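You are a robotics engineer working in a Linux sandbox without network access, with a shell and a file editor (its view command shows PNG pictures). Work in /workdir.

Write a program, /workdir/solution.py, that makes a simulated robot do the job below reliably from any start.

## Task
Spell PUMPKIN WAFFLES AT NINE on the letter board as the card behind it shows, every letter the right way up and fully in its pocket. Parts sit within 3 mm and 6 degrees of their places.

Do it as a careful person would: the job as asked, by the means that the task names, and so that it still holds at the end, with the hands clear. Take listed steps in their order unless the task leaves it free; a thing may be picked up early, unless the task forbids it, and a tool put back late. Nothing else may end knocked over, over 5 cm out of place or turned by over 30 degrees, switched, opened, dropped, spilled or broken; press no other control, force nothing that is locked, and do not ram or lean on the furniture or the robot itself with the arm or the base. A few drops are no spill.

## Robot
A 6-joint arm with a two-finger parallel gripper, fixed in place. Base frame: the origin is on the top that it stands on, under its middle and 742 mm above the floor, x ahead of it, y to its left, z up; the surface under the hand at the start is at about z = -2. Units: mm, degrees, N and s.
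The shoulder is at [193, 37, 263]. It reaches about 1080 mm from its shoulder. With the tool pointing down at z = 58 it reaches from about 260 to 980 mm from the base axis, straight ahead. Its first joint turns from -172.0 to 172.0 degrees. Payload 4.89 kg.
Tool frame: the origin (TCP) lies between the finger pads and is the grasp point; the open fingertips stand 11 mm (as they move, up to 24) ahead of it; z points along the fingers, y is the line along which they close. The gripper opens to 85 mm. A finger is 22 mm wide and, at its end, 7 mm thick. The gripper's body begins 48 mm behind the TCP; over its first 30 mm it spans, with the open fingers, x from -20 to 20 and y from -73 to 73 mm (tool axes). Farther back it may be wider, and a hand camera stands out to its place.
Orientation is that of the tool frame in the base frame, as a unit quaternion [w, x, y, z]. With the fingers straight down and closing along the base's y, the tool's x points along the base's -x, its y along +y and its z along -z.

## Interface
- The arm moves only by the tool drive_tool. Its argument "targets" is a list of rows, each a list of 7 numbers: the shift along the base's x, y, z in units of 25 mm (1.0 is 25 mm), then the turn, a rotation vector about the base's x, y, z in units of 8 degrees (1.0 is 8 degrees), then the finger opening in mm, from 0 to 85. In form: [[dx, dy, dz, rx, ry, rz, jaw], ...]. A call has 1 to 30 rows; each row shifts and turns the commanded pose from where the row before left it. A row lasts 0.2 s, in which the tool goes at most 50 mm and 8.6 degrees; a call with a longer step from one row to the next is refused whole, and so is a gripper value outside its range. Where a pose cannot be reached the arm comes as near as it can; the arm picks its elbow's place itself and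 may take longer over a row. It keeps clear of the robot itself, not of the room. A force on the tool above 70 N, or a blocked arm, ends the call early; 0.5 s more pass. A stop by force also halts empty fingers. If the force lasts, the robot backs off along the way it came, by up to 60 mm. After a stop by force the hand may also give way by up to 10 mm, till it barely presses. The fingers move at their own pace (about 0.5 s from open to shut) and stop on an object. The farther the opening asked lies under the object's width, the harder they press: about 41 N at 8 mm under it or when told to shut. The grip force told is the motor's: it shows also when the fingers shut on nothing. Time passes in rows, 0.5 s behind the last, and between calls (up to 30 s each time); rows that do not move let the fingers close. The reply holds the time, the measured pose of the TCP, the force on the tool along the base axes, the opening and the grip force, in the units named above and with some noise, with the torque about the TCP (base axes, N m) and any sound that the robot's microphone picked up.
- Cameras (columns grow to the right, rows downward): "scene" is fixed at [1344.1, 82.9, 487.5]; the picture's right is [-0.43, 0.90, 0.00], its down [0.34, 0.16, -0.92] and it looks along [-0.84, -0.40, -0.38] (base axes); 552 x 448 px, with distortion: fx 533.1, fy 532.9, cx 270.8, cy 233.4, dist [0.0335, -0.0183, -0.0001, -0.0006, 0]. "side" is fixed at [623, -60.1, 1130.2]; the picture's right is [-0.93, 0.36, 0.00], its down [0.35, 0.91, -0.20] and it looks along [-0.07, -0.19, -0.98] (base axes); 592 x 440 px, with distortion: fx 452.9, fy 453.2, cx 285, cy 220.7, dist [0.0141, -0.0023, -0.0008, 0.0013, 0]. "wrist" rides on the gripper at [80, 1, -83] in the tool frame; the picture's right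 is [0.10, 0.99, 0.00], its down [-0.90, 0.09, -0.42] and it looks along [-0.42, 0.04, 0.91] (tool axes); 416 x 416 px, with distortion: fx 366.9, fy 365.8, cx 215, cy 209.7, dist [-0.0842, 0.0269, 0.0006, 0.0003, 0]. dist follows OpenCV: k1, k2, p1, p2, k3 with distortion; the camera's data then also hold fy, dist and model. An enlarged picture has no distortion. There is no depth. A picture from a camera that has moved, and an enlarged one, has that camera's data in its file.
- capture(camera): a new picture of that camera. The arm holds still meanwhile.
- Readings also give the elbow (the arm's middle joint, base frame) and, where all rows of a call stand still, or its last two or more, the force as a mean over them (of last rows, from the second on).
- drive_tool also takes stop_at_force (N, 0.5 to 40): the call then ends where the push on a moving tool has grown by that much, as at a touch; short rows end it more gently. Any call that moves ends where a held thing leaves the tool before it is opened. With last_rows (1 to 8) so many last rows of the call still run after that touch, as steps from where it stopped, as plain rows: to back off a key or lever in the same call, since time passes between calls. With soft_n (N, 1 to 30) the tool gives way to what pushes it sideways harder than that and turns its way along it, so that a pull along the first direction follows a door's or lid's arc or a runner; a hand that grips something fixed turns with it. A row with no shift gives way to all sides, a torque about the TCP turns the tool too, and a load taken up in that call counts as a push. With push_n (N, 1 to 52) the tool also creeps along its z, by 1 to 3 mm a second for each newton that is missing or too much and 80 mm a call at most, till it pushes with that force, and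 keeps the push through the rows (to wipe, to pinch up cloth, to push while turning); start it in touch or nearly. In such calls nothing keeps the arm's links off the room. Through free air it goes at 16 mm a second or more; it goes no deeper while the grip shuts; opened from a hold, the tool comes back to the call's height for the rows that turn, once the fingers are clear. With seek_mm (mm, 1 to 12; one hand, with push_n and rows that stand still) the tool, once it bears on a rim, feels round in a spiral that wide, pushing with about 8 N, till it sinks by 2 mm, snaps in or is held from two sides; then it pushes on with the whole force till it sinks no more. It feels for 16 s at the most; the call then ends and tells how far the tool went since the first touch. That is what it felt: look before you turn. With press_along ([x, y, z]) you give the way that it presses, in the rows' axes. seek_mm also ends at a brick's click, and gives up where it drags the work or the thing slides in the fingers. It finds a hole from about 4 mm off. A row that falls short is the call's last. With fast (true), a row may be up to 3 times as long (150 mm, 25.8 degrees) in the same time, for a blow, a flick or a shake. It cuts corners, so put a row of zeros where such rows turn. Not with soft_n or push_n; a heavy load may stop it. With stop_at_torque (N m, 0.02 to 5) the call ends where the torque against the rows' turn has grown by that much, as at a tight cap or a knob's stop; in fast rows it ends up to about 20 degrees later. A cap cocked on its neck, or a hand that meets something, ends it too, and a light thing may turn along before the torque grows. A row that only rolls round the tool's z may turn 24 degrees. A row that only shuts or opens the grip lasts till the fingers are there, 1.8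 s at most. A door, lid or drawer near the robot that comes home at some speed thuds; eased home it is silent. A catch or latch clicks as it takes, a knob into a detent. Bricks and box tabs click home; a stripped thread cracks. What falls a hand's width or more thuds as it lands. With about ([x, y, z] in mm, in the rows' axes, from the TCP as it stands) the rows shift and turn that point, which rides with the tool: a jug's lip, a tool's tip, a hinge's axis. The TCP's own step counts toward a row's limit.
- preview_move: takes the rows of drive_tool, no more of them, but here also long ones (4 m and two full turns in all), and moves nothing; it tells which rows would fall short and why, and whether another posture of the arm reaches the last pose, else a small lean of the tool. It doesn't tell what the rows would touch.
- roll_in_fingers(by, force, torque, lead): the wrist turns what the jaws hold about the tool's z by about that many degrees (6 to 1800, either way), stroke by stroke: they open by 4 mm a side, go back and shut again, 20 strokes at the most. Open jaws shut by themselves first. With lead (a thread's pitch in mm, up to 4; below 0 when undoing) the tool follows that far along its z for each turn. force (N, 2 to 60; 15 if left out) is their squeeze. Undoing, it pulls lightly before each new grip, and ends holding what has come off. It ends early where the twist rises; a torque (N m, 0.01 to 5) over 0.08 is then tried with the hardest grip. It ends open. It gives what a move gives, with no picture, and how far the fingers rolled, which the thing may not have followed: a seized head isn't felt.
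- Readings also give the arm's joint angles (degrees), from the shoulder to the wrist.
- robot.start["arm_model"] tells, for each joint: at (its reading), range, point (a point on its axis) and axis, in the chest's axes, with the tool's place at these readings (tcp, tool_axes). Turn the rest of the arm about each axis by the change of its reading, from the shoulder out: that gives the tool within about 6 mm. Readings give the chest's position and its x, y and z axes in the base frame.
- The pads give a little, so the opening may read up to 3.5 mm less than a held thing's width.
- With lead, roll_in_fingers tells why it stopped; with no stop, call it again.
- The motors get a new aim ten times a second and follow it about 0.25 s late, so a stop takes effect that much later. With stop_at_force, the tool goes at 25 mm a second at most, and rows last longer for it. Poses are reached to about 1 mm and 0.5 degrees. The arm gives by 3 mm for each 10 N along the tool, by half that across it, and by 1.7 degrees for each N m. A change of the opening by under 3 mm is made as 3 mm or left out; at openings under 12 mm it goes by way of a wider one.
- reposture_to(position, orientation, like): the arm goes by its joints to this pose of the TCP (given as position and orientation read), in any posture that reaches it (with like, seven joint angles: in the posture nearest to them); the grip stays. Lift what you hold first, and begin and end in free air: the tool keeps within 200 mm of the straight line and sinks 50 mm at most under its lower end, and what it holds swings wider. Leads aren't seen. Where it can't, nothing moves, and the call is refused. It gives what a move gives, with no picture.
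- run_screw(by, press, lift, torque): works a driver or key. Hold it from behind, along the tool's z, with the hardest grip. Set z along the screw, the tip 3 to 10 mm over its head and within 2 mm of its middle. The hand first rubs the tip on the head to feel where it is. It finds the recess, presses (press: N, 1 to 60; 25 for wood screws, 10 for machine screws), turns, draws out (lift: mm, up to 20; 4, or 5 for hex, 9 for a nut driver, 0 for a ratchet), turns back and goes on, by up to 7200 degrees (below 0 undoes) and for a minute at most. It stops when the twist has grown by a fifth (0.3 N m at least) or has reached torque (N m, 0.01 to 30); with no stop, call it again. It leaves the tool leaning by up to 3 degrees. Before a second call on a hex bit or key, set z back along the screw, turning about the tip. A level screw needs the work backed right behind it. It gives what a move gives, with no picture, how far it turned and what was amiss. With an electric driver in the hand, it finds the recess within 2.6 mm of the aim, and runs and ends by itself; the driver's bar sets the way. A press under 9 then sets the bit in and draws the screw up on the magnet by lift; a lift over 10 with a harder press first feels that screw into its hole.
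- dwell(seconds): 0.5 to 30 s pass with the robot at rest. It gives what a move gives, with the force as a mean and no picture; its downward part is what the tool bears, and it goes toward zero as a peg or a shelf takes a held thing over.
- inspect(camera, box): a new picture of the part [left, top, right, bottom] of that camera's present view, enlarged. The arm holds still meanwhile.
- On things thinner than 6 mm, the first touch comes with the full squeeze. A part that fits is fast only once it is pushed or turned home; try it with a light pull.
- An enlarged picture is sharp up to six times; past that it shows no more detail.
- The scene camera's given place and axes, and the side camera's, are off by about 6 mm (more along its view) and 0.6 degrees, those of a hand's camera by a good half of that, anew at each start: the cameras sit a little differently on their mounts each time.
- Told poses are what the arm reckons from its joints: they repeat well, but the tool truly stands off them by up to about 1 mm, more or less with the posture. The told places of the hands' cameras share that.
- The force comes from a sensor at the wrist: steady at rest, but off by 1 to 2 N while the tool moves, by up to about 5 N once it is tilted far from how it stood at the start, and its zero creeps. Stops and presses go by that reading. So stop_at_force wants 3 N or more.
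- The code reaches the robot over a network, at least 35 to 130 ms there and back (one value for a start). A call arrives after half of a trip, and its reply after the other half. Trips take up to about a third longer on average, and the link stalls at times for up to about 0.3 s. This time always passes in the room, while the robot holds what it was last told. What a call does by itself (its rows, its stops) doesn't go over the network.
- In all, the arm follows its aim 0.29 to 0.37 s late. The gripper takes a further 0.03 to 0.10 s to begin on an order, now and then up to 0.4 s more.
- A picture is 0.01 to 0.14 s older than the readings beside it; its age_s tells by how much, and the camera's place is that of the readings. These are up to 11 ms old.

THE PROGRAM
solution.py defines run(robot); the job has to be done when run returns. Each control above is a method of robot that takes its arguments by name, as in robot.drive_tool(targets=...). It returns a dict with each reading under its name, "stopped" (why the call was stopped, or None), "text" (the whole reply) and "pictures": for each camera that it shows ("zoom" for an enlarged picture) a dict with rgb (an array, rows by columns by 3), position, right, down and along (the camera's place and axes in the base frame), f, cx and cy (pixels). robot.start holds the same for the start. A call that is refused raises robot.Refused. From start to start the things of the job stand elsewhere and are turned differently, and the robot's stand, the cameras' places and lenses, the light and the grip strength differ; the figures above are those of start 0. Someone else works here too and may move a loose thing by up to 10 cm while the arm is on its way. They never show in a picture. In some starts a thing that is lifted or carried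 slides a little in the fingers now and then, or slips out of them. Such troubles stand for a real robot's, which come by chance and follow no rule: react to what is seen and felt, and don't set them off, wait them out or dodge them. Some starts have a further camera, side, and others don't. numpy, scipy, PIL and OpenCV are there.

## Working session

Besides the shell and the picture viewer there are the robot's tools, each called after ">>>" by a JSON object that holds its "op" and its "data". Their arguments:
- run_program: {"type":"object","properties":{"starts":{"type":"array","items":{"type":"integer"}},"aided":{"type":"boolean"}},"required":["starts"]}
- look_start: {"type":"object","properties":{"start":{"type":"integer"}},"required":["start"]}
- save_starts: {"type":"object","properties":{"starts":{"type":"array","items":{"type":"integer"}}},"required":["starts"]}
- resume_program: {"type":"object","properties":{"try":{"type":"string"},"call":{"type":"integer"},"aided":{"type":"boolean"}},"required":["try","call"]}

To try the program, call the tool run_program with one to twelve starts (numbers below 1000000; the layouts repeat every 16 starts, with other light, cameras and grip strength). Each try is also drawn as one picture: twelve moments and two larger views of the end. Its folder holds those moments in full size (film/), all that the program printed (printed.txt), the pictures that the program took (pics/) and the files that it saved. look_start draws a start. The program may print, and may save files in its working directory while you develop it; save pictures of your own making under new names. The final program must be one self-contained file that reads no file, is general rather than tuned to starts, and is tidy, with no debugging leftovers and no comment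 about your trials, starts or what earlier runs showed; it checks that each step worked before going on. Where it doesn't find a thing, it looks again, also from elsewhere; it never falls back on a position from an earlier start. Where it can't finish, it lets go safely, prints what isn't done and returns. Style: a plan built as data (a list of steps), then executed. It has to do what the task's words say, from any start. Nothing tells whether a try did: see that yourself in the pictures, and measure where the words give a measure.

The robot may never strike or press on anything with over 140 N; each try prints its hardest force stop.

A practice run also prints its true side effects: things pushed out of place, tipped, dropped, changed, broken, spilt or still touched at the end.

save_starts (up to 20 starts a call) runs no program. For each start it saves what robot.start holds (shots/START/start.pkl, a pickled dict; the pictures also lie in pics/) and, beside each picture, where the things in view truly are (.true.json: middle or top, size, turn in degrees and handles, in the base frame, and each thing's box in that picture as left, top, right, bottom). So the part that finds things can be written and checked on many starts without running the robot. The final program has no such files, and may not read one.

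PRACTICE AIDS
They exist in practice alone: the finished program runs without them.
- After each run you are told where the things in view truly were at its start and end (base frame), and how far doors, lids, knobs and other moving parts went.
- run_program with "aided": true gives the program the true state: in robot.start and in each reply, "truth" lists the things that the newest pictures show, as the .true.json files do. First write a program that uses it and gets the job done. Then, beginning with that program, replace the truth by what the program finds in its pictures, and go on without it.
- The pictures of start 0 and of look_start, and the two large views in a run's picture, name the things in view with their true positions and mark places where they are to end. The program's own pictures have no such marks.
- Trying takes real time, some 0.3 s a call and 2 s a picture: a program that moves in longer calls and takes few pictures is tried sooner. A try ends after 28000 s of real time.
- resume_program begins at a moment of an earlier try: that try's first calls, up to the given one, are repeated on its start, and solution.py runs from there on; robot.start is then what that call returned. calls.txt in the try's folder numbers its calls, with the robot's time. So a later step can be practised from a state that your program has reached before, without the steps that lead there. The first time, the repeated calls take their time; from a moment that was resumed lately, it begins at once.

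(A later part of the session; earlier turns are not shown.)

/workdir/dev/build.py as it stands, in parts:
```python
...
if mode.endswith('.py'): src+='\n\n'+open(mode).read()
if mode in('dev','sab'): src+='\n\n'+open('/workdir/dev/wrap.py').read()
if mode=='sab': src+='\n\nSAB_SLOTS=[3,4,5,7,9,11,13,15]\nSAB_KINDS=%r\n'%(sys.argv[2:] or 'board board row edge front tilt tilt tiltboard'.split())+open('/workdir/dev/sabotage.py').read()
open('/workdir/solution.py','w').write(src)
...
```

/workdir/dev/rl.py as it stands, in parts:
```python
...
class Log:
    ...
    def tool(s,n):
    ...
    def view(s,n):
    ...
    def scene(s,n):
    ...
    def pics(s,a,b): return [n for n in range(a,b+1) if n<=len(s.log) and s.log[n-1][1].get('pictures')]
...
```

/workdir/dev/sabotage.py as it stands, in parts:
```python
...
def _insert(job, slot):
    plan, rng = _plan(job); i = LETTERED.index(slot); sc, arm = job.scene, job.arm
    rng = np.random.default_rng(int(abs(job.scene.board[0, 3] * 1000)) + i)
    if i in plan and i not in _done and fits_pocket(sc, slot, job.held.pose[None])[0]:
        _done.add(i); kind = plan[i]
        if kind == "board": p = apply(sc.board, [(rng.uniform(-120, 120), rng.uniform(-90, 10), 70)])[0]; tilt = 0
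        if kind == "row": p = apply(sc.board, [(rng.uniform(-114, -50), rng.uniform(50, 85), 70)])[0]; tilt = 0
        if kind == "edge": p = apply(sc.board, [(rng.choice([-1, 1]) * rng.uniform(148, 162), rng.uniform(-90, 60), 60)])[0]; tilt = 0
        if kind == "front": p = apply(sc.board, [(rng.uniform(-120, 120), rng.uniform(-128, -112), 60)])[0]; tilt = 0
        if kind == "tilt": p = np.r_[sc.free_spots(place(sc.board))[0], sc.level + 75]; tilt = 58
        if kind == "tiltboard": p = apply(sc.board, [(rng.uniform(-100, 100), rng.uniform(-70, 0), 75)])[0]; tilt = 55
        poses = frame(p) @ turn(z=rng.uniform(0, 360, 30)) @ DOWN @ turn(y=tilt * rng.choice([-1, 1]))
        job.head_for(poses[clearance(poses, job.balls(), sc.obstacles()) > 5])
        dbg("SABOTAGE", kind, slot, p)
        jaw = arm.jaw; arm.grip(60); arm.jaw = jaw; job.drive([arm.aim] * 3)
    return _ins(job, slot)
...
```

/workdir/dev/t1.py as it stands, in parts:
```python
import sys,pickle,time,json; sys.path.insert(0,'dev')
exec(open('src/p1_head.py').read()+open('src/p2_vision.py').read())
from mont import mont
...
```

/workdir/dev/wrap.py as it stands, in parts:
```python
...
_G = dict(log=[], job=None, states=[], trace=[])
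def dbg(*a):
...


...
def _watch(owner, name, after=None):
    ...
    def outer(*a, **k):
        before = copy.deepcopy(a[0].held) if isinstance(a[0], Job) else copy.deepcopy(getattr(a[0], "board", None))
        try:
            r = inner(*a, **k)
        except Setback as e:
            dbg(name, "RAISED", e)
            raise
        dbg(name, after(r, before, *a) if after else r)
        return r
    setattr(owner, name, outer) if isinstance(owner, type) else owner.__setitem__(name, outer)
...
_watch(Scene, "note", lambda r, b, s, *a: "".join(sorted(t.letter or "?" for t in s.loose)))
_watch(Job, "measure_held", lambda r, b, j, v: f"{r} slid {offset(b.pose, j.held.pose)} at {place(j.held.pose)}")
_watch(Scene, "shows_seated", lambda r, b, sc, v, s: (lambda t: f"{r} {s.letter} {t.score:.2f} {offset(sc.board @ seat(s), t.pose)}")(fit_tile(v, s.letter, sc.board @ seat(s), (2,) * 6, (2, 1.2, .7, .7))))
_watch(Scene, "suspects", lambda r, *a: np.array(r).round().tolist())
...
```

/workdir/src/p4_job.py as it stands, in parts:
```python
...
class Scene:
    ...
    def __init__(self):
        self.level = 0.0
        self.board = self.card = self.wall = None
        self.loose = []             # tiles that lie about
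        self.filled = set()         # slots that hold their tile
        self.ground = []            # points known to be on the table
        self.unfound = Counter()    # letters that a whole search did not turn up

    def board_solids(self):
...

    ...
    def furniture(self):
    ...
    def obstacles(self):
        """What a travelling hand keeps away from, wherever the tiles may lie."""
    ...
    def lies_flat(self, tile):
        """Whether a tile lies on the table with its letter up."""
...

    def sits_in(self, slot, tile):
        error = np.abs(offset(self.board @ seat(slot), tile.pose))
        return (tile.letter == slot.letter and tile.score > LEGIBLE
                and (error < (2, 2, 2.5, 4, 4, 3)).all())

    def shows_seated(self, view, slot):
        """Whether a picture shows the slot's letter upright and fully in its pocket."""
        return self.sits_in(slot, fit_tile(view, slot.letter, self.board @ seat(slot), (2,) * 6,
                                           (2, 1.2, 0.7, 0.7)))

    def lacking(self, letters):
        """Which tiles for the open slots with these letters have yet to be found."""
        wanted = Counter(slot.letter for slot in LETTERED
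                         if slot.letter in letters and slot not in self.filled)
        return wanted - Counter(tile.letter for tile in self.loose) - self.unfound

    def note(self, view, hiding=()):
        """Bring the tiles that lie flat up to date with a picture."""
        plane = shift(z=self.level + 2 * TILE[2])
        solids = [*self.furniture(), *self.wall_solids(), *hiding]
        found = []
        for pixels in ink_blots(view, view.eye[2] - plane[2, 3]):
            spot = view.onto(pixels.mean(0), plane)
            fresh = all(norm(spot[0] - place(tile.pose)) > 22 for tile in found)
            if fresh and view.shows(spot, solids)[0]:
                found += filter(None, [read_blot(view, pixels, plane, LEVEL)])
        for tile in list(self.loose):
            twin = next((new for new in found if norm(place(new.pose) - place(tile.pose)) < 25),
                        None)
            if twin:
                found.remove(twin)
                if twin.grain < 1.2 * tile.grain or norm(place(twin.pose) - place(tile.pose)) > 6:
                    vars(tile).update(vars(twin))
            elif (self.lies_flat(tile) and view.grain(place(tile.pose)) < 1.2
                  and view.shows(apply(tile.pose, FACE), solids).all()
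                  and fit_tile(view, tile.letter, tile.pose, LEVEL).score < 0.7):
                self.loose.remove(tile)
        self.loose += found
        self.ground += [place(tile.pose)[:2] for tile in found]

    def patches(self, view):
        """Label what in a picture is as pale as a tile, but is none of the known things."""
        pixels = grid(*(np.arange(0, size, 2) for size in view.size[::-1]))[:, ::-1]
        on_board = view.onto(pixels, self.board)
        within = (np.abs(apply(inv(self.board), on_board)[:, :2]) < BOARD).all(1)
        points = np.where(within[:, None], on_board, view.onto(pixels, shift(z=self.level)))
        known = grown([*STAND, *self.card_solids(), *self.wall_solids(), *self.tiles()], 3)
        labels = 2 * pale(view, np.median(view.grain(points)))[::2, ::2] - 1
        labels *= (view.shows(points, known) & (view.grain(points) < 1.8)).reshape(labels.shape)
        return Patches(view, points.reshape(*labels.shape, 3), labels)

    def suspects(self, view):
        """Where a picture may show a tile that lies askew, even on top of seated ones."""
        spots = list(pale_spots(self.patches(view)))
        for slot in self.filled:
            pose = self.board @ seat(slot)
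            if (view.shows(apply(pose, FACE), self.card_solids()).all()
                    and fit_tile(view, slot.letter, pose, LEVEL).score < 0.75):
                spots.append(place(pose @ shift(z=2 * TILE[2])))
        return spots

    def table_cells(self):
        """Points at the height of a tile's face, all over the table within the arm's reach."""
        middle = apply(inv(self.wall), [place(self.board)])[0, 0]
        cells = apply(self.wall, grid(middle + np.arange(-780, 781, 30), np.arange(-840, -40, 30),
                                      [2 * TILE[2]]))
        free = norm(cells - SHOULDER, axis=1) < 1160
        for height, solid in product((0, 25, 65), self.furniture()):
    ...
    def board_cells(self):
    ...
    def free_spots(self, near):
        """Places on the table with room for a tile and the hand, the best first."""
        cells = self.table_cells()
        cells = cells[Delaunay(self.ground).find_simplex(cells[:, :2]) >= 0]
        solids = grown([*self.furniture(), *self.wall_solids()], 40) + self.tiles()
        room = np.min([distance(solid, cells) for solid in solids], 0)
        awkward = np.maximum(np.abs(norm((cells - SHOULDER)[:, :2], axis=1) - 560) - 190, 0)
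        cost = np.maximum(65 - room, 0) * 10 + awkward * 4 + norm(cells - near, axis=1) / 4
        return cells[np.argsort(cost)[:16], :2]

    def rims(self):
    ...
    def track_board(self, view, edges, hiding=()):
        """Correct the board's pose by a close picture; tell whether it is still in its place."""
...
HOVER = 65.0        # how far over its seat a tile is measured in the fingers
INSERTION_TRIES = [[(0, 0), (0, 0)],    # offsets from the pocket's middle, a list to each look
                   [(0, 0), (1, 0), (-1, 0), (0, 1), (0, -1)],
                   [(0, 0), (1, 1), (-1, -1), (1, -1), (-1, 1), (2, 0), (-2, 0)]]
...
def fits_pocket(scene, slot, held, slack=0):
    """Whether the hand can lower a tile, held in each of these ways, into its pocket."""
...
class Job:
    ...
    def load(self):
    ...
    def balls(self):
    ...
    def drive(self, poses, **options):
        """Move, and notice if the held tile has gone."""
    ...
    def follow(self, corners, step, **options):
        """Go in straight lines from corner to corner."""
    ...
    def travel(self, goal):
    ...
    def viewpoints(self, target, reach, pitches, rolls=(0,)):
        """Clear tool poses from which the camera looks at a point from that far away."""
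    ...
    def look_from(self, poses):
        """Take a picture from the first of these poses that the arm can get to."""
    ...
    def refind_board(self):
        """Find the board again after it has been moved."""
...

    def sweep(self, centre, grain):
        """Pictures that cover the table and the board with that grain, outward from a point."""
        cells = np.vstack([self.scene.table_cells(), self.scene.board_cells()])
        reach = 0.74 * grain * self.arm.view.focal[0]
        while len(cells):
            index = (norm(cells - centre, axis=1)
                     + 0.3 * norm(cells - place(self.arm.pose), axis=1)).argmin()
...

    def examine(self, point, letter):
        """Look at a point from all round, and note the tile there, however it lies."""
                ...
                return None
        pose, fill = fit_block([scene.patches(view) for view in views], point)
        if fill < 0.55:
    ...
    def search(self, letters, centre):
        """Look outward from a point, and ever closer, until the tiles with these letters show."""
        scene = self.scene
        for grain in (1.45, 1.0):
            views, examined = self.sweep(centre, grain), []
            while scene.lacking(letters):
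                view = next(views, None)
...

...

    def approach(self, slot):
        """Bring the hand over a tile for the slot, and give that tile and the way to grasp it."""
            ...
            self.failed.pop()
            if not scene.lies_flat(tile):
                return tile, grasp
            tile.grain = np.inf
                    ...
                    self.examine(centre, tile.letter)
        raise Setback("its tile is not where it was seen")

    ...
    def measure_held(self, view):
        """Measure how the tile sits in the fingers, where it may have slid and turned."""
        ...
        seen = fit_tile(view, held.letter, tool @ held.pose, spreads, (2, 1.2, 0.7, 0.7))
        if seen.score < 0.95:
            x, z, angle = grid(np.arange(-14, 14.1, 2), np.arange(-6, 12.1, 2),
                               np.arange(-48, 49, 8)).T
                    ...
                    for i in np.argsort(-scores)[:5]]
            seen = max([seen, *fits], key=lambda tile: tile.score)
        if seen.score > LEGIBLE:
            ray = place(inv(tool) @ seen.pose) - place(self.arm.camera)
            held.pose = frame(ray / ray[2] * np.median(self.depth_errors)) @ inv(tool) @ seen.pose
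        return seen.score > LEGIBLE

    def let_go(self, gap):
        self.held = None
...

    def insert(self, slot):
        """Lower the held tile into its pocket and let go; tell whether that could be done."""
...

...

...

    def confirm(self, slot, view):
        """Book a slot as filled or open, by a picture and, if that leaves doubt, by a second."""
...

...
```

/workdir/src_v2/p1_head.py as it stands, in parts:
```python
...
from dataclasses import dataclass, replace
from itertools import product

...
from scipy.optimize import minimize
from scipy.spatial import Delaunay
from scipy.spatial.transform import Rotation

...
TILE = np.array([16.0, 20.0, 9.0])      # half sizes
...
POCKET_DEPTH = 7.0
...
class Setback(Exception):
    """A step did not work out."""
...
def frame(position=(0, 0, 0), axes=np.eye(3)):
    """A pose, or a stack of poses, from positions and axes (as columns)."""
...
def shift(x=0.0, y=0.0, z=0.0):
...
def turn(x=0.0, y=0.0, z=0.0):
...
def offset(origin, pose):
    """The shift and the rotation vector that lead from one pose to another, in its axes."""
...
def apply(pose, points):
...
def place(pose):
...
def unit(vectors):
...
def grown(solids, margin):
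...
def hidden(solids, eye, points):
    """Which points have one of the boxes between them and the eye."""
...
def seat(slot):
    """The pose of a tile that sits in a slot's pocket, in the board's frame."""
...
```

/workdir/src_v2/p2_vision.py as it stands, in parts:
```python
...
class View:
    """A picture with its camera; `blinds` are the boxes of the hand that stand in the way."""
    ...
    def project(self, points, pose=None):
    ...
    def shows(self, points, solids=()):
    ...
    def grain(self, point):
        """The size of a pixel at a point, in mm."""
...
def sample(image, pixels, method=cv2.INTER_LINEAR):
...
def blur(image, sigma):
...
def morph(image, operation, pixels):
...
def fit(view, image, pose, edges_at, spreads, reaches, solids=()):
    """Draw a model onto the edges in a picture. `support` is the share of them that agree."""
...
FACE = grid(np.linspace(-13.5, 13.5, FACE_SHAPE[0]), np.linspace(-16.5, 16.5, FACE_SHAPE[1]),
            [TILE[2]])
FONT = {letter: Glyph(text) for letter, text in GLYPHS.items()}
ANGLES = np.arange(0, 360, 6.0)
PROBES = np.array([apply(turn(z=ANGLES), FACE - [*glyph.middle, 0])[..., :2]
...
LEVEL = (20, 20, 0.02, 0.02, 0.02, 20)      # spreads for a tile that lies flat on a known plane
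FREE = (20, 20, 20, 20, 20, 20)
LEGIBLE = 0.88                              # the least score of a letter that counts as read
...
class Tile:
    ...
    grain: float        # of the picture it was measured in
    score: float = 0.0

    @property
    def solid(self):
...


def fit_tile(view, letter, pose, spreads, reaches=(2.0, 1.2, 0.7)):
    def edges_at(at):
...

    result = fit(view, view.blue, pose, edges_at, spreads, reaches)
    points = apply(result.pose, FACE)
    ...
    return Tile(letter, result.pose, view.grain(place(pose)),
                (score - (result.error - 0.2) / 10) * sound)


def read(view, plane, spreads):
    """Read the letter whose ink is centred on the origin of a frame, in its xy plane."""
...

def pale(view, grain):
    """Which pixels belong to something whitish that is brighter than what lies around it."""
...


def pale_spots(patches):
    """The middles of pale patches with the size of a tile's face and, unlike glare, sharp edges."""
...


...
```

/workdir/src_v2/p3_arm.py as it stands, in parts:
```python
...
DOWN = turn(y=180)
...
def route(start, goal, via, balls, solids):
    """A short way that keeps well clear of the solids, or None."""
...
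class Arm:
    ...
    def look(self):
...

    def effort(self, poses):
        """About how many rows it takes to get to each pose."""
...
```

```bash
cd /workdir && python3 - <<'E'
def edit(p,pairs):
    s=open(p).read()
    for a,b in pairs:
        if isinstance(a,tuple): a=s[s.index(a[0]):s.index(a[1])]
        assert s.count(a)==1,(s.count(a),a)
        s=s.replace(a,b)
    open(p,'w').write(s)
open('dev/ed.py','w').write('''def edit(p,pairs):
    p='/workdir/'+p; s=open(p).read()
    for a,b in pairs:
        if isinstance(a,tuple): a=s[s.index(a[0]):s.index(a[1],s.index(a[0]))]
        assert s.count(a)==1,(s.count(a),a)
        s=s.replace(a,b)
    open(p,'w').write(s)
''')
edit('src/p2_vision.py',[
(('def pale(view, grain):','def pale_spots'),'''def pale(view, grain, white):
    """Which pixels have the tint of a tile and are brighter than what lies around them."""
    plain = morph(blur(view.rgb, 0.7), cv2.MORPH_CLOSE, 7 / grain) / np.float32(white)
    red, _, blue = np.moveaxis(plain, -1, 0)
    rise = blue - morph(blue.copy(), cv2.MORPH_OPEN, 60 / grain)
    return (rise > 0.2) & (blue > 0.5) & (blue > 0.92 * red)


'''),
('''    score: float = 0.0
''','''    score: float = 0.0
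    support: float = 0.0
'''),
('''def fit_tile(view, letter, pose, spreads, reaches=(2.0, 1.2, 0.7)):''','''def fit_tile(view, letter, pose, spreads, reaches=(2.0, 1.2, 0.7), solids=()):'''),
('result = fit(view, view.blue, pose, edges_at, spreads, reaches)','result = fit(view, view.blue, pose, edges_at, spreads, reaches, solids)'),
('''                (score - (result.error - 0.2) / 10) * sound)
''','''                (score - (result.error - 0.2) / 10) * sound, result.support)


def right_way_up(view, tile):
    """The pose of a tile whose letter looks the same after a half turn, by an enlarged picture.

    Such a letter is printed a little above and to the left of the middle.
    """
    body = fit(view, view.blue, tile.pose, partial(silhouette, view), LEVEL, (2, 1, 0.5)).pose
    ink = fit(view, view.blue, body, lambda _: FONT[tile.letter].edges, LEVEL, (1, 0.5)).pose
    right, up = offset(body, ink)[:2]
    return tile.pose @ turn(z=180 * (right - 2 * up > 0.45))
'''),
('''ANGLES = np.arange''','''REVERSIBLE = "IN"
ANGLES = np.arange'''),
])
edit('src/p1_head.py',[('from itertools import product','from functools import partial\nfrom itertools import product')])
edit('src/p4_job.py',[
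('''        self.unfound = Counter() ''','''        self.whites = []            # the colour of tiles, as the hand camera saw it
        self.unfound = Counter() '''),
('''        self.ground += [place(tile.pose)[:2] for tile in found]
''','''        self.ground += [place(tile.pose)[:2] for tile in found]
        self.whites += [np.percentile(sample(view.rgb, view.project(apply(tile.pose, FACE))), 65, 0)
                        for tile in found]
'''),
('''        labels = 2 * pale(view, np.median(view.grain(points)))[::2, ::2] - 1
''','''        white = np.median(self.whites or [(200, 200, 200)], 0)
        labels = 2 * pale(view, np.median(view.grain(points)), white)[::2, ::2] - 1
'''),
(('    def sits_in(self','    def lacking'),'''    def sits_in(self, slot, tile):
        error = offset(self.board @ seat(slot), tile.pose)
        return (tile.letter == slot.letter and tile.score > LEGIBLE and error[2] < 2.7
                and (np.abs(error) < (2.2, 2.2, 4, 4.5, 4.5, 3)).all())

    def shows_seated(self, view, slot):
        """Whether a picture shows the slot's letter upright and fully in its pocket."""
        others = [(self.board @ seat(other), TILE) for other in self.filled - {slot}]
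        tile = fit_tile(view, slot.letter, self.board @ seat(slot), (2,) * 6, (2, 1.2, 0.7, 0.7),
                        grown([*self.board_solids(), *others], 1))
        return self.sits_in(slot, tile)

'''),
])
edit('dev/wrap.py',[("(2,) * 6, (2, 1.2, .7, .7))))","(2,) * 6, (2, 1.2, .7, .7), grown(sc.board_solids() + [(sc.board @ seat(o), TILE) for o in sc.filled - {s}], 1))))")])
E
cd dev; cat >> rl.py <<'E'
def learn(L):
    n1=[x[0] for x in L.states if x[1].startswith('put P')][0]; sc=L.scene(n1); sc.loose=[]; sc.whites=[]
    for n in L.pics(27,n1): sc.note(L.view(n))
    return sc.whites
E
cat > t28.py <<'E'
from rl import *
for run in '16_10 14_11 15_13 15_14 15_15 15_19 15_20 15_21 15_23 15_25 15_26'.split():
    L=Log(run); n1=[x[0] for x in L.states if x[1].startswith('put P')][0]; sc=L.scene(n1); sc.whites=learn(L); T=sc.loose; sc.loose=[]; hit=tot=0; fp=[]; miss=[]
    for n in L.pics(11,n1):
        v=L.view(n); S=sc.suspects(v)
        for t in T:
            P=apply(t.pose,FACE)
            if v.shows(P,grown(sc.furniture(),3)).all() and v.grain(P[0])<1.45:
                ok=any(norm(s-place(t.pose))<30 for s in S); tot+=1; hit+=ok
                if not ok: miss.append((n,t.letter))
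        fp+=[(n,*s[:2].round().astype(int).tolist()) for s in S if all(norm(s-place(t.pose))>45 for t in T)]
    print(run,hit,tot,miss[:6],'fp',len(fp),fp[:4])
E
python3 t28.py
```

```text
16_10 35 35 [] fp 0 []
14_11 52 52 [] fp 1 [(42, 388, -676)]
15_13 48 48 [] fp 0 []
15_14 59 59 [] fp 7 [(22, 428, -205), (26, 544, -316), (26, 447, -221), (53, 803, -922)]
15_15 44 47 [(22, 'T'), (41, 'A'), (43, 'I')] fp 4 [(39, 156, 53), (43, 417, -311), (45, 183, -254), (45, 391, -487)]
15_19 60 60 [] fp 3 [(56, -36, -589), (56, -110, -614), (56, -148, -318)]
15_20 57 57 [] fp 13 [(26, 330, -483), (26, 371, -408), (26, 302, -358), (53, 512, 298)]
15_21 52 59 [(20, 'A'), (22, 'T'), (26, 'A'), (26, 'T'), (35, 'A'), (45, 'N')] fp 1 [(45, 154, 72)]
15_23 39 39 [] fp 3 [(26, 476, -236), (37, 504, -8), (45, 215, -3)]
15_25 57 57 [] fp 2 [(26, 440, -308), (26, 391, -256)]
15_26 50 53 [(40, 'T'), (40, 'E'), (44, 'U')] fp 0 []
```

```bash
cd /workdir/dev && python3 - <<'E'
from ed import edit
edit('src/p1_head.py',[('from scipy.spatial import Delaunay\n','')])
edit('src/p3_arm.py',[('''    def effort(self''','''    def enlarge(self, point):
        """An enlarged picture of a tile at a point that the last picture showed."""
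        pixel, half = self.view.project(point), 32 / self.view.grain(point)
        pixel = np.clip(pixel, half, self.view.size - 1 - half)
        reply = self.robot.inspect(camera="wrist", box=np.r_[pixel - half, pixel + half].tolist())
        return View(reply["pictures"]["zoom"], self.mount, self.view.blinds)

    def effort(self''')])
edit('src/p3_arm.py',[('''        reply = self.robot.inspect(camera="wrist", box=np.r_[pixel - half, pixel + half].tolist())
        return View(reply["pictures"]["zoom"], self.mount, self.view.blinds)
''','''        part = np.r_[pixel - half, pixel + half].astype(int).tolist()
        picture = self.robot.inspect(camera="wrist", box=part)["pictures"]["zoom"]
        return View(picture, self.mount, self.view.blinds)
''')])
edit('src/p4_job.py',[
('''                spots.append(place(pose @ shift(z=2 * TILE[2])))
        return spots
''','''                spots.append(place(pose @ shift(z=2 * TILE[2])))
        return self.near_ground(spots, 130)

    def near_ground(self, points, margin):
        """Those points that lie within a margin of the known part of the table."""
        hull = cv2.convexHull(np.float32(self.ground))
        near = [cv2.pointPolygonTest(hull, tuple(point[:2]), True) > -margin for point in points]
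        return np.reshape(points, (-1, 3))[np.array(near, bool)]
'''),
('''        cells = self.table_cells()
        cells = cells[Delaunay(self.ground).find_simplex(cells[:, :2]) >= 0]
''','''        cells = self.near_ground(self.table_cells(), 0)
'''),
('''    def sweep(self, centre, grain):
        """Pictures that cover the table and the board with that grain, outward from a point."""
        cells = np.vstack([self.scene.table_cells(), self.scene.board_cells()])
''','''    def sweep(self, cells, centre, grain):
        """Pictures that cover the cells with that grain, outward from a point."""
'''),
(('    def examine(self','        pose, fill = fit_block'),'''    def circle(self, point):
        """Close pictures of a point, each from another side."""
        poses = self.viewpoints(point, 240, (-12, 0, 25, 45, 60), (-20, 0, 20))
        eyes = place(poses @ self.arm.camera)
        free = [not hidden(self.scene.furniture(), eye, point[None])[0] for eye in eyes]
        poses, bearings = poses[free], unit(eyes - point)[free]
        novelty = np.ones(len(poses))
        for _ in range(min(len(poses), 4)):
            merit = novelty - self.arm.effort(poses) / 100 - np.abs(bearings[:, 2] - 0.8)
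            view = self.look_from(poses[np.argsort(-merit)])
            novelty = np.minimum(novelty, norm(bearings - unit(view.eye - point), axis=1))
            yield view

    def examine(self, point, letter):
        """Look at a point from all round, and note the tile there, however it lies."""
        scene, views, signs = self.scene, [], 0
        for view in self.circle(point):
            views.append(view)
            known = list(scene.loose)
            scene.note(view)
            for tile in scene.loose:
                if tile not in known and norm(place(tile.pose) - point) < 30:
                    return tile
            signs += any(norm(spot - point) < 50 for spot in scene.suspects(view))
            if len(views) == 2 and not signs:
                break
        if len(views) < 3:
            return None
'''),
('''        for grain in (1.45, 1.0):
            views, examined = self.sweep(centre, grain), []
''','''        for grain, margin in ((1.45, np.inf), (1.0, 200)):
            cells = np.vstack([scene.table_cells(), scene.board_cells()])
            views, examined = self.sweep(scene.near_ground(cells, margin), centre, grain), []
'''),
(('''            if not scene.lies_flat(tile):
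                return tile, grasp''','''        raise Setback("its tile is not where'''),'''            viewed = self.review(tile)
'''),
('''    def approach(self, slot):''','''    def review(self, tile):
        """Measure a tile again from close by. If it is not as it was, give what is there now."""
        scene, view = self.scene, self.arm.look()
        if scene.lies_flat(tile):
            tile.grain = np.inf
            scene.note(view)
            if tile.grain == np.inf:
                scene.loose = [other for other in scene.loose if other is not tile]
                if scene.lacking(tile.letter):
                    return self.examine(place(tile.pose), tile.letter)
                return None
        if tile.letter in REVERSIBLE:
            tile.pose = right_way_up(self.arm.enlarge(place(tile.pose)), tile)
        return tile

    def approach(self, slot):'''),
('''        if seen.score < 0.95:
''','''        if seen.score < 0.9 or seen.support < 0.9:
'''),
('''key=lambda tile: tile.score)
        if seen.score > LEGIBLE:
''','''key=lambda tile: tile.score + tile.support)
        sure = seen.score > 0.75 and seen.score + seen.support > 1.7
        if sure:
'''),
('''        return seen.score > LEGIBLE

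    def let_go''','''        return sure

    def let_go'''),
])
edit('dev/wrap.py',[('''_watch(Job, "measure_held"''','''_watch(globals(), "right_way_up", lambda r, b, v, t: f"flipped {abs(offset(t.pose, r)[5]) > 90}")
_watch(Job, "measure_held"'''),
('''at {place(j.held.pose)}")''','''at {place(j.held.pose)} " + (lambda t: f"score {t.score:.2f} sup {t.support:.2f}")(fit_tile(v, j.held.letter, j.arm.pose @ j.held.pose, FREE)))''')])
E
cat > t29.py <<'E'
from rl import *
for run in '16_10 15_13 15_14 15_15 15_19 15_20 15_21 15_23 15_25 15_26'.split():
    L=Log(run); R=[]
    for l in L.trace:
        m=re.search(r'STEP put (\w)',l)
        if m: c=m[1]
        m=re.match(r'\[(\d+)\] measure_held (\w+) .* at \[(.*?)\]',l)
        if m:
            n=int(m[1]); v=L.view(n); tool,w=L.tool(n); p=np.array(m[3].split(),float); sp=np.r_[5,5,5,3,3,.1]
            T=[fit_tile(v,c,tool@shift(*p)@turn(y=b)@DOWN@turn(z=a),sp,(3,2,1.2,.7,.7)) for a in ((0,180) if w>37 else (90,270)) for b in (0,)]
            if max(t.support for t in T)<.8: T+=[fit_tile(v,c,tool@shift(*p)@turn(y=b)@DOWN@turn(z=a),sp,(3,2,1.2,.7,.7)) for a in (0,90,180,270) for b in (-40,-30,-20,-10,10,20,30,40)]
            t=max(T,key=lambda t:t.score+t.support); R.append((round(t.score+t.support,2),round(t.score,2),round(t.support,2),n,c,m[2]))
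    print(run,len(R),[tuple(map(str,r)) for r in sorted(R)[:3]])
E
python3 t29.py | tr -d "'"
```

```text
16_10 22 [(1.86, 0.95, 0.91, 417, E, True), (1.86, 0.97, 0.9, 268, P, True), (1.88, 0.97, 0.91, 56, P, True)]
15_13 22 [(1.75, 0.94, 0.81, 100, P, True), (1.79, 0.94, 0.85, 170, W, True), (1.79, 0.94, 0.85, 226, L, True)]
15_14 21 [(1.92, 0.95, 0.97, 178, W, True), (1.93, 0.96, 0.97, 164, N, True), (1.93, 0.96, 0.98, 108, M, True)]
15_15 21 [(1.78, 0.92, 0.86, 310, N, True), (1.84, 0.96, 0.89, 111, K, True), (1.88, 0.94, 0.94, 83, M, True)]
15_19 23 [(1.74, 0.92, 0.83, 332, I, True), (1.82, 0.94, 0.88, 136, I, True), (1.85, 0.96, 0.88, 233, L, True)]
15_20 28 [(1.81, 0.92, 0.89, 180, I, True), (1.84, 0.96, 0.88, 168, I, True), (1.85, 0.92, 0.93, 166, I, True)]
15_21 21 [(1.94, 0.94, 1.0, 124, I, True), (1.94, 0.95, 0.98, 138, N, True), (1.94, 0.96, 0.99, 152, W, True)]
15_23 27 [(1.58, 0.94, 0.64, 348, I, True), (1.73, 0.95, 0.78, 217, F, True), (1.89, 0.95, 0.94, 121, K, True)]
15_25 23 [(1.76, 0.91, 0.84, 132, P, True), (1.8, 0.93, 0.87, 297, S, True), (1.83, 0.96, 0.87, 354, N, True)]
15_26 22 [(1.87, 0.97, 0.9, 255, L, True), (1.88, 0.93, 0.95, 171, I, True), (1.88, 0.97, 0.92, 185, N, True)]
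```

```bash
cd /workdir/dev && python3 - <<'E'
from ed import edit
edit('src/p4_job.py',[
(('        sure = seen.score > 0.75','    def let_go'),'''        if seen.score < 0.8:
            return False
        ray = place(inv(tool) @ seen.pose) - place(self.arm.camera)
        held.pose = frame(ray / ray[2] * np.median(self.depth_errors)) @ inv(tool) @ seen.pose
        held.support = seen.support
        return True

'''),
(('    def insert(self, slot):','    def confirm'),'''    def over(self, slot, height, aside=(0, 0)):
        """The tool's pose that holds the tile so high over its seat."""
        return self.scene.board @ seat(slot) @ shift(*aside, height) @ inv(self.held.pose)

    def ready_for(self, slot):
        """Whether the fingers hold the slot's letter in a way that fits its pocket."""
        return (self.held.letter == slot.letter and self.arm.width < 2 * TILE[1] + 1.2
                and fits_pocket(self.scene, slot, self.held.pose[None])[0])

    def sink(self, slot, offsets, feel):
        """Lower the tile at one offset after another until it enters the pocket; tell if it did.

        It ends just over the pocket's floor or, if it is to feel for it, in light touch with it.
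        """
        over = partial(self.over, slot)
        self.follow([over(HOVER - 25), over(26)], 14)
        for aside in offsets:
            if not self.follow([over(POCKET_DEPTH + 3, aside)], 4, stop_at_force=6):
                break
            touched = not self.follow([over(-6 if feel else 0.4, aside)], 2, stop_at_force=6)
            height = offset(self.scene.board @ seat(slot), self.arm.pose @ self.held.pose)[2]
            if height > POCKET_DEPTH + 2 or (feel and not touched):
                break
            if height < POCKET_DEPTH / 2:
                if feel:
                    self.depth_errors.append(np.median(self.depth_errors) + height)
                return True
            self.follow([over(POCKET_DEPTH + 4, aside)], 4)
        self.follow([self.arm.aim @ shift(z=-12), over(HOVER)], 12)
        return False

    def insert(self, slot):
        """Put the held tile into its pocket and let go; tell whether that could be done."""
        scene, arm = self.scene, self.arm
        for offsets in INSERTION_TRIES:
            if not self.ready_for(slot):
                return False
            self.travel(self.over(slot, HOVER))
            view, expected = arm.look(), place(self.held.pose)
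            if not (self.measure_held(view) and self.ready_for(slot)):
                return False
            doubtful = self.held.support < 0.85 or norm(place(self.held.pose) - expected) > 3
            if not scene.track_board(view, scene.rims(), self.load()):
                self.refind_board()
            elif self.sink(slot, offsets, doubtful or len(self.depth_errors) < 4):
                back = self.over(slot, HOVER)
                self.let_go(9)
                self.follow([arm.aim @ shift(z=-15), back], 14)
                return True
        return False

'''),
])
E
cd ..; f(){ awk -v a=$2 -v b=$3 '{n=substr($1,2)+0} n>=a&&n<=b' runs/015_start$1/trace.txt | cut -c1-150; echo; }; grep -B4 -A3 "touch" runs/015_start20/trace.txt | grep "lowered\|touch\|measure\|track" | sed -n 12,60p | cut -c1-130; f 13 309 322
```

```text
[108] track support 0.92 n 265 moved [-0.66  0.84  0.    0.04]
[110]    lowered [-0.23  0.23  9.9 ]
[111]    reply: stopped in row 5: touch {} F [-1.9, -0.4, 1.4] w 40.0 t 205.9
[111]    lowered [-0.22  0.01  6.37]
[113]    lowered [ 0.33 -0.7  10.  ]
[114]    reply: stopped in row 5: touch {} F [-1.0, 0.1, 1.8] w 40.0 t 209.6
[114]    lowered [-0.56 -0.18  6.1 ]
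[118] measure_held True slid [ 0.38 -0.24 -0.48 -0.07  0.12 -0.07] at [-0.31 -0.23 23.11]
[118] track support 0.97 n 270 moved [ 0.18 -0.23  0.    0.01]
[120]    lowered [0.67 0.11 9.96]
[121]    reply: stopped in row 5: touch {} F [-1.3, 0.7, 1.2] w 40.0 t 218.7
[121]    lowered [-0.42 -0.06  5.3 ]
[123]    lowered [1.01 0.21 9.83]
[124]    reply: stopped in row 5: touch {} F [-1.2, -0.9, 1.5] w 40.0 t 222.4
[124]    lowered [1.38 0.22 6.35]
[126]    lowered [-0.54 -0.13 10.42]
[127]    reply: stopped in row 8: touch {} F [-1.6, -0.9, 2.0] w 40.0 t 226.8
[127]    lowered [-0.43 -0.07 -0.53]
[170]    reply: stopped in row 10: touch {} F [-0.2, -0.9, 1.5] w 40.0 t 303.1
[242]    reply: stopped in row 11: touch {} F [-2.9, -0.9, 1.8] w 40.0 t 436.6
[268]    reply: stopped in row 10: touch {} F [2.2, -1.0, 2.1] w 32.0 t 482.5
[336]    reply: stopped in row 10: touch {} F [-0.8, -0.9, 1.7] w 40.0 t 596.6
[363]    reply: stopped in row 11: touch {} F [-1.1, -1.4, 1.4] w 32.0 t 648.8
[403]    reply: stopped in row 11: touch {} F [-0.5, -1.7, 1.8] w 40.0 t 720.3
[309] take None
[309] insert False
[309] best_grasp I at [ 778.41 -215.92    5.22] 180 cost 2.6 jaw 56.0 tilt 0
[309] best_grasp I at [ 778.41 -215.92    5.22] -150 cost 2.5 jaw 56.0 tilt 0
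[309] best_grasp I at [ 778.41 -215.92    5.22] -120 cost 2.4 jaw 56.0 tilt 0
[309] best_grasp I at [ 778.41 -215.92    5.22] -90 cost 2.2 jaw 56.0 tilt 0
[309] best_grasp I at [ 778.41 -215.92    5.22] -60 cost 2.1 jaw 56.0 tilt 0
[309] best_grasp I at [ 778.41 -215.92    5.22] -0 cost 2.1 jaw 56.0 tilt 0
[309] best_grasp I at [ 778.41 -215.92    5.22] 30 cost 2.3 jaw 56.0 tilt 0
[309] best_grasp I at [ 778.41 -215.92    5.22] 60 cost 2.4 jaw 56.0 tilt 0
[309] best_grasp I at [ 778.41 -215.92    5.22] 90 cost 2.5 jaw 56.0 tilt 0
[309] best_grasp I at [ 778.41 -215.92    5.22] 150 cost 10.1 jaw 56.0 tilt 0
[311] measure_held False slid [ 0.  0.  0. -0.  0. -0.] at [ 3.42  0.25 20.77]
[311] note ENOR
[311] best_grasp I at [ 778.41 -215.92    5.22] 180 cost 2.8 jaw 56.0 tilt 0
[311] best_grasp I at [ 778.41 -215.92    5.22] -150 cost 2.6 jaw 56.0 tilt 0
[311] best_grasp I at [ 778.41 -215.92    5.22] -120 cost 2.5 jaw 56.0 tilt 0
[311] best_grasp I at [ 778.41 -215.92    5.22] -90 cost 2.4 jaw 56.0 tilt 0
[311] best_grasp I at [ 778.41 -215.92    5.22] -60 cost 2.3 jaw 56.0 tilt 0
[311] best_grasp I at [ 778.41 -215.92    5.22] -0 cost 2.1 jaw 56.0 tilt 0
[311] best_grasp I at [ 778.41 -215.92    5.22] 30 cost 2.1 jaw 56.0 tilt 0
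[311] best_grasp I at [ 778.41 -215.92    5.22] 60 cost 2.2 jaw 56.0 tilt 0
[311] best_grasp I at [ 778.41 -215.92    5.22] 90 cost 2.4 jaw 56.0 tilt 0
[311] best_grasp I at [ 778.41 -215.92    5.22] 150 cost 10.1 jaw 56.0 tilt 0
[313]    reply: stopped in row 11: touch {} F [-0.4, -0.8, -0.6] w 40.0 t 556.9
[315] set_down None
[315] best_grasp I at [ 778.41 -215.92    5.22] 180 cost 2.8 jaw 56.0 tilt 0
[317] note EINOR
[317] best_grasp I at [ 778.71 -216.16    5.22] -180 cost 2.1 jaw 56.0 tilt 0
[321] take None
```

```bash
cd /workdir/dev && python3 - <<'E'
from ed import edit
edit('dev/wrap.py',[('''        dbg(name, after(r, before, *a) if after else r)
''','''        if not (name == "best_grasp" and a[4] == [] and a[4] is not _G["job"].failed):
            dbg(name, after(r, before, *a) if after else r)
''')])
E
cd ..; python3 dev/build.py dev; sed -n 69,73p runs/016_start10/calls.txt
```

```text
1868 lines
69 124.2 s drive_tool
70 126.1 s drive_tool
71 127.9 s drive_tool
72 130.6 s drive_tool
73 130.7 s capture
```

>>> {"op": "resume_program", "data": {"try": "016_start10", "call": 71}}

```text
start 10: the program ran to its end; ended at 958 s after 448 calls; force stops 0; side effects: none; picture: runs/017_start10/film.png
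truly, at the start (base frame, mm): letter p tile middle [213.0, 219.0, 5.0], turned -49.0 degrees; letter u tile middle [475.0, -427.0, 5.0], turned 27.0 degrees; letter m tile middle [827.0, -272.0, 5.0], turned 146.0 degrees; letter p tile middle [523.0, 276.0, 5.0], turned -76.0 degrees; letter k tile middle [827.0, -508.0, 5.0], turned 142.0 degrees; letter i tile middle [409.0, 183.0, 5.0], turned 162.0 degrees; letter n tile middle [800.0, -175.0, 5.0], turned -42.0 degrees; letter w tile middle [714.0, -42.0, 5.0], turned 68.0 degrees; letter a tile middle [819.0, -414.0, 5.0], turned 97.0 degrees; letter f tile middle [896.0, -48.0, 5.0], turned -131.0 degrees; letter f tile middle [640.0, -216.0, 5.0], turned 110.0 degrees; letter l tile middle [551.0, -372.0, 5.0], turned -144.0 degrees; letter e tile middle [628.0, -485.0, 5.0], turned -23.0 degrees; letter s tile middle [732.0, -194.0, 5.0], turned 134.0 degrees; letter a tile middle [329.0, 188.0, 5.0], turned 131.0 degrees; letter t tile middle [298.0, -194.0, 5.0], turned 103.0 degrees
truly, at the end (base frame, mm): letter p tile middle [561.0, -11.0, 63.0], turned -47.0 degrees; letter u tile middle [509.0, 45.0, 63.0], turned -47.0 degrees; letter m tile middle [535.0, 17.0, 63.0], turned -47.0 degrees; letter p tile middle [484.0, 72.0, 63.0], turned -47.0 degrees; letter k tile middle [587.0, -39.0, 63.0], turned -47.0 degrees; letter i tile middle [613.0, -66.0, 63.0], turned -47.0 degrees; letter n tile middle [639.0, -94.0, 63.0], turned -46.0 degrees; letter w tile middle [435.0, 27.0, 49.0], turned -47.0 degrees; letter a tile middle [387.0, -17.0, 35.0], turned -47.0 degrees; letter f tile middle [513.0, -56.0, 49.0], turned -47.0 degrees; letter f tile middle [488.0, -28.0, 49.0], turned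 -47.0 degrees; letter l tile middle [540.0, -84.0, 49.0], turned -47.0 degrees; letter e tile middle [565.0, -111.0, 49.0], turned -47.0 degrees; letter s tile middle [591.0, -139.0, 49.0], turned -47.0 degrees; letter a tile middle [461.0, 0.0, 49.0], turned -47.0 degrees; letter t tile middle [413.0, -44.0, 35.0], turned -47.0 degrees
Done.
```

```bash
cd /workdir && awk '/STEP find the tiles/{f=1} /STEP put M/{f=0} f' runs/017_start10/trace.txt | grep -v "\] note\|suspects \[\]" | cut -c1-170; grep -c flipped runs/017_start10/trace.txt; grep "False\|flipped True" runs/017_start10/trace.txt | grep -v "flipped False" | cut -c1-150
```

```text
[35] == STEP find the tiles cpu 17
[81] suspects [[482.0, 69.0, 79.0]]
[83] suspects [[486.0, 66.0, 79.0]]
[85] suspects [[476.0, 71.0, 80.0]]
[87] suspects [[467.0, 119.0, 15.0], [485.0, 75.0, 77.0]]
[89] suspects [[480.0, 76.0, 78.0]]
[89] fit_block [483.38  72.21  62.69] up [-0.02 -0.2   0.98] heading 133 fill 0.85
[89] examine [482.05  68.53  79.16] -> None
[108] suspects [[503.0, -379.0, 15.0]]
[110] suspects [[497.0, -367.0, 15.0]]
[112] suspects [[513.0, -367.0, 15.0]]
[114] suspects [[506.0, -383.0, 15.0]]
[116] suspects [[505.0, -363.0, 15.0]]
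[116] fit_block [ 505.29 -372.33   11.72] up [-1. -0. -0.] heading 28 fill 0.71
[116] examine [ 503.18 -378.52   14.53] -> U [ 506.17 -371.6    11.65] up [ 1.    0.   -0.01] heading 162 score 0.95
[116] == STEP put P in row 1, pocket 1 cpu 32
[116] == STEP put U in row 1, pocket 2 cpu 32
[116] best_grasp U at [ 506.17 -371.6    11.65] 162 cost 19.7 jaw 56.0 tilt 41
[118] suspects [[505.0, -363.0, 15.0]]
[120] suspects [[512.0, -382.0, 15.0]]
[122] suspects [[495.0, -379.0, 15.0]]
[124] suspects [[506.0, -382.0, 15.0]]
[124] fit_block [ 506.6  -372.79   10.93] up [-1.    0.01 -0.05] heading -30 fill 0.70
[124] examine [ 506.17 -371.6    11.65] -> U [ 506.07 -372.39   12.11] up [ 1.   -0.02 -0.02] heading 109 score 0.98
[124] best_grasp U at [ 506.07 -372.39   12.11] 109 cost 19.6 jaw 56.0 tilt 41
[126] best_grasp U at [ 506.07 -372.39   12.11] 109 cost 19.4 jaw 56.0 tilt 41
[130] take None
[130] insert False
[132] measure_held True slid [-1.23 -0.13 -3.94 -0.03  5.83 -0.26] at [-2.87 -0.01 27.4 ] score 0.97 sup 0.92
[134]    reply: stopped in row 10: touch {} F [-0.3, -1.0, 2.9] w 40.0 t 411.6
[136] set_down None
[136] best_grasp U at [ 449.09 -322.7     5.53] 30 cost 2.2 jaw 56.0 tilt 0
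[138] best_grasp U at [ 449.99 -322.34    5.53] 29 cost 2.1 jaw 56.0 tilt 0
[142] take None
[144] measure_held True slid [ 0.25  0.24 -0.9  -0.03  0.87  0.05] at [-0.03  0.26 22.58] score 0.97 sup 1.00
[144] track support 1.00 n 240 moved [ 0.44  0.36  0.   -0.03]
[146]    lowered [ 0.13 -0.2  10.15]
[147]    reply: stopped in row 9: touch {} F [0.2, -0.6, 2.0] w 40.0 t 433.2
[147]    lowered [ 0.22 -0.34 -0.05]
[149] insert True
[150] shows_seated True U 1.00 [ 0.17 -0.18 -0.5  -0.32  0.43  0.3 ]
7
[130] insert False
[423] insert False
```

```bash
cd /workdir/dev && python3 - <<'E'
from ed import edit
edit('dev/sabotage.py',[('''        if kind == "board":''','''        if kind == "path":
            way = route(arm.aim, job.over(slot, HOVER), job.hub, job.balls(), sc.obstacles())[:30]
            rows = arm.rows(way); k = rng.integers(1, len(rows))
            for r in rows[k:]: r[6] = 60.0
            arm.read(job.robot.drive_tool(targets=rows[:k + 4])); arm.aim = arm.pose
            dbg("SABOTAGE", kind, slot, place(way[k]))
            job.drive([arm.aim] * 3)
        if kind == "board":''')])
edit('dev/wrap.py',[('> 1100','> 1300')])
E
cd ..; python3 dev/build.py sab board path row edge front path path tiltboard
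```

```text
1903 lines
```

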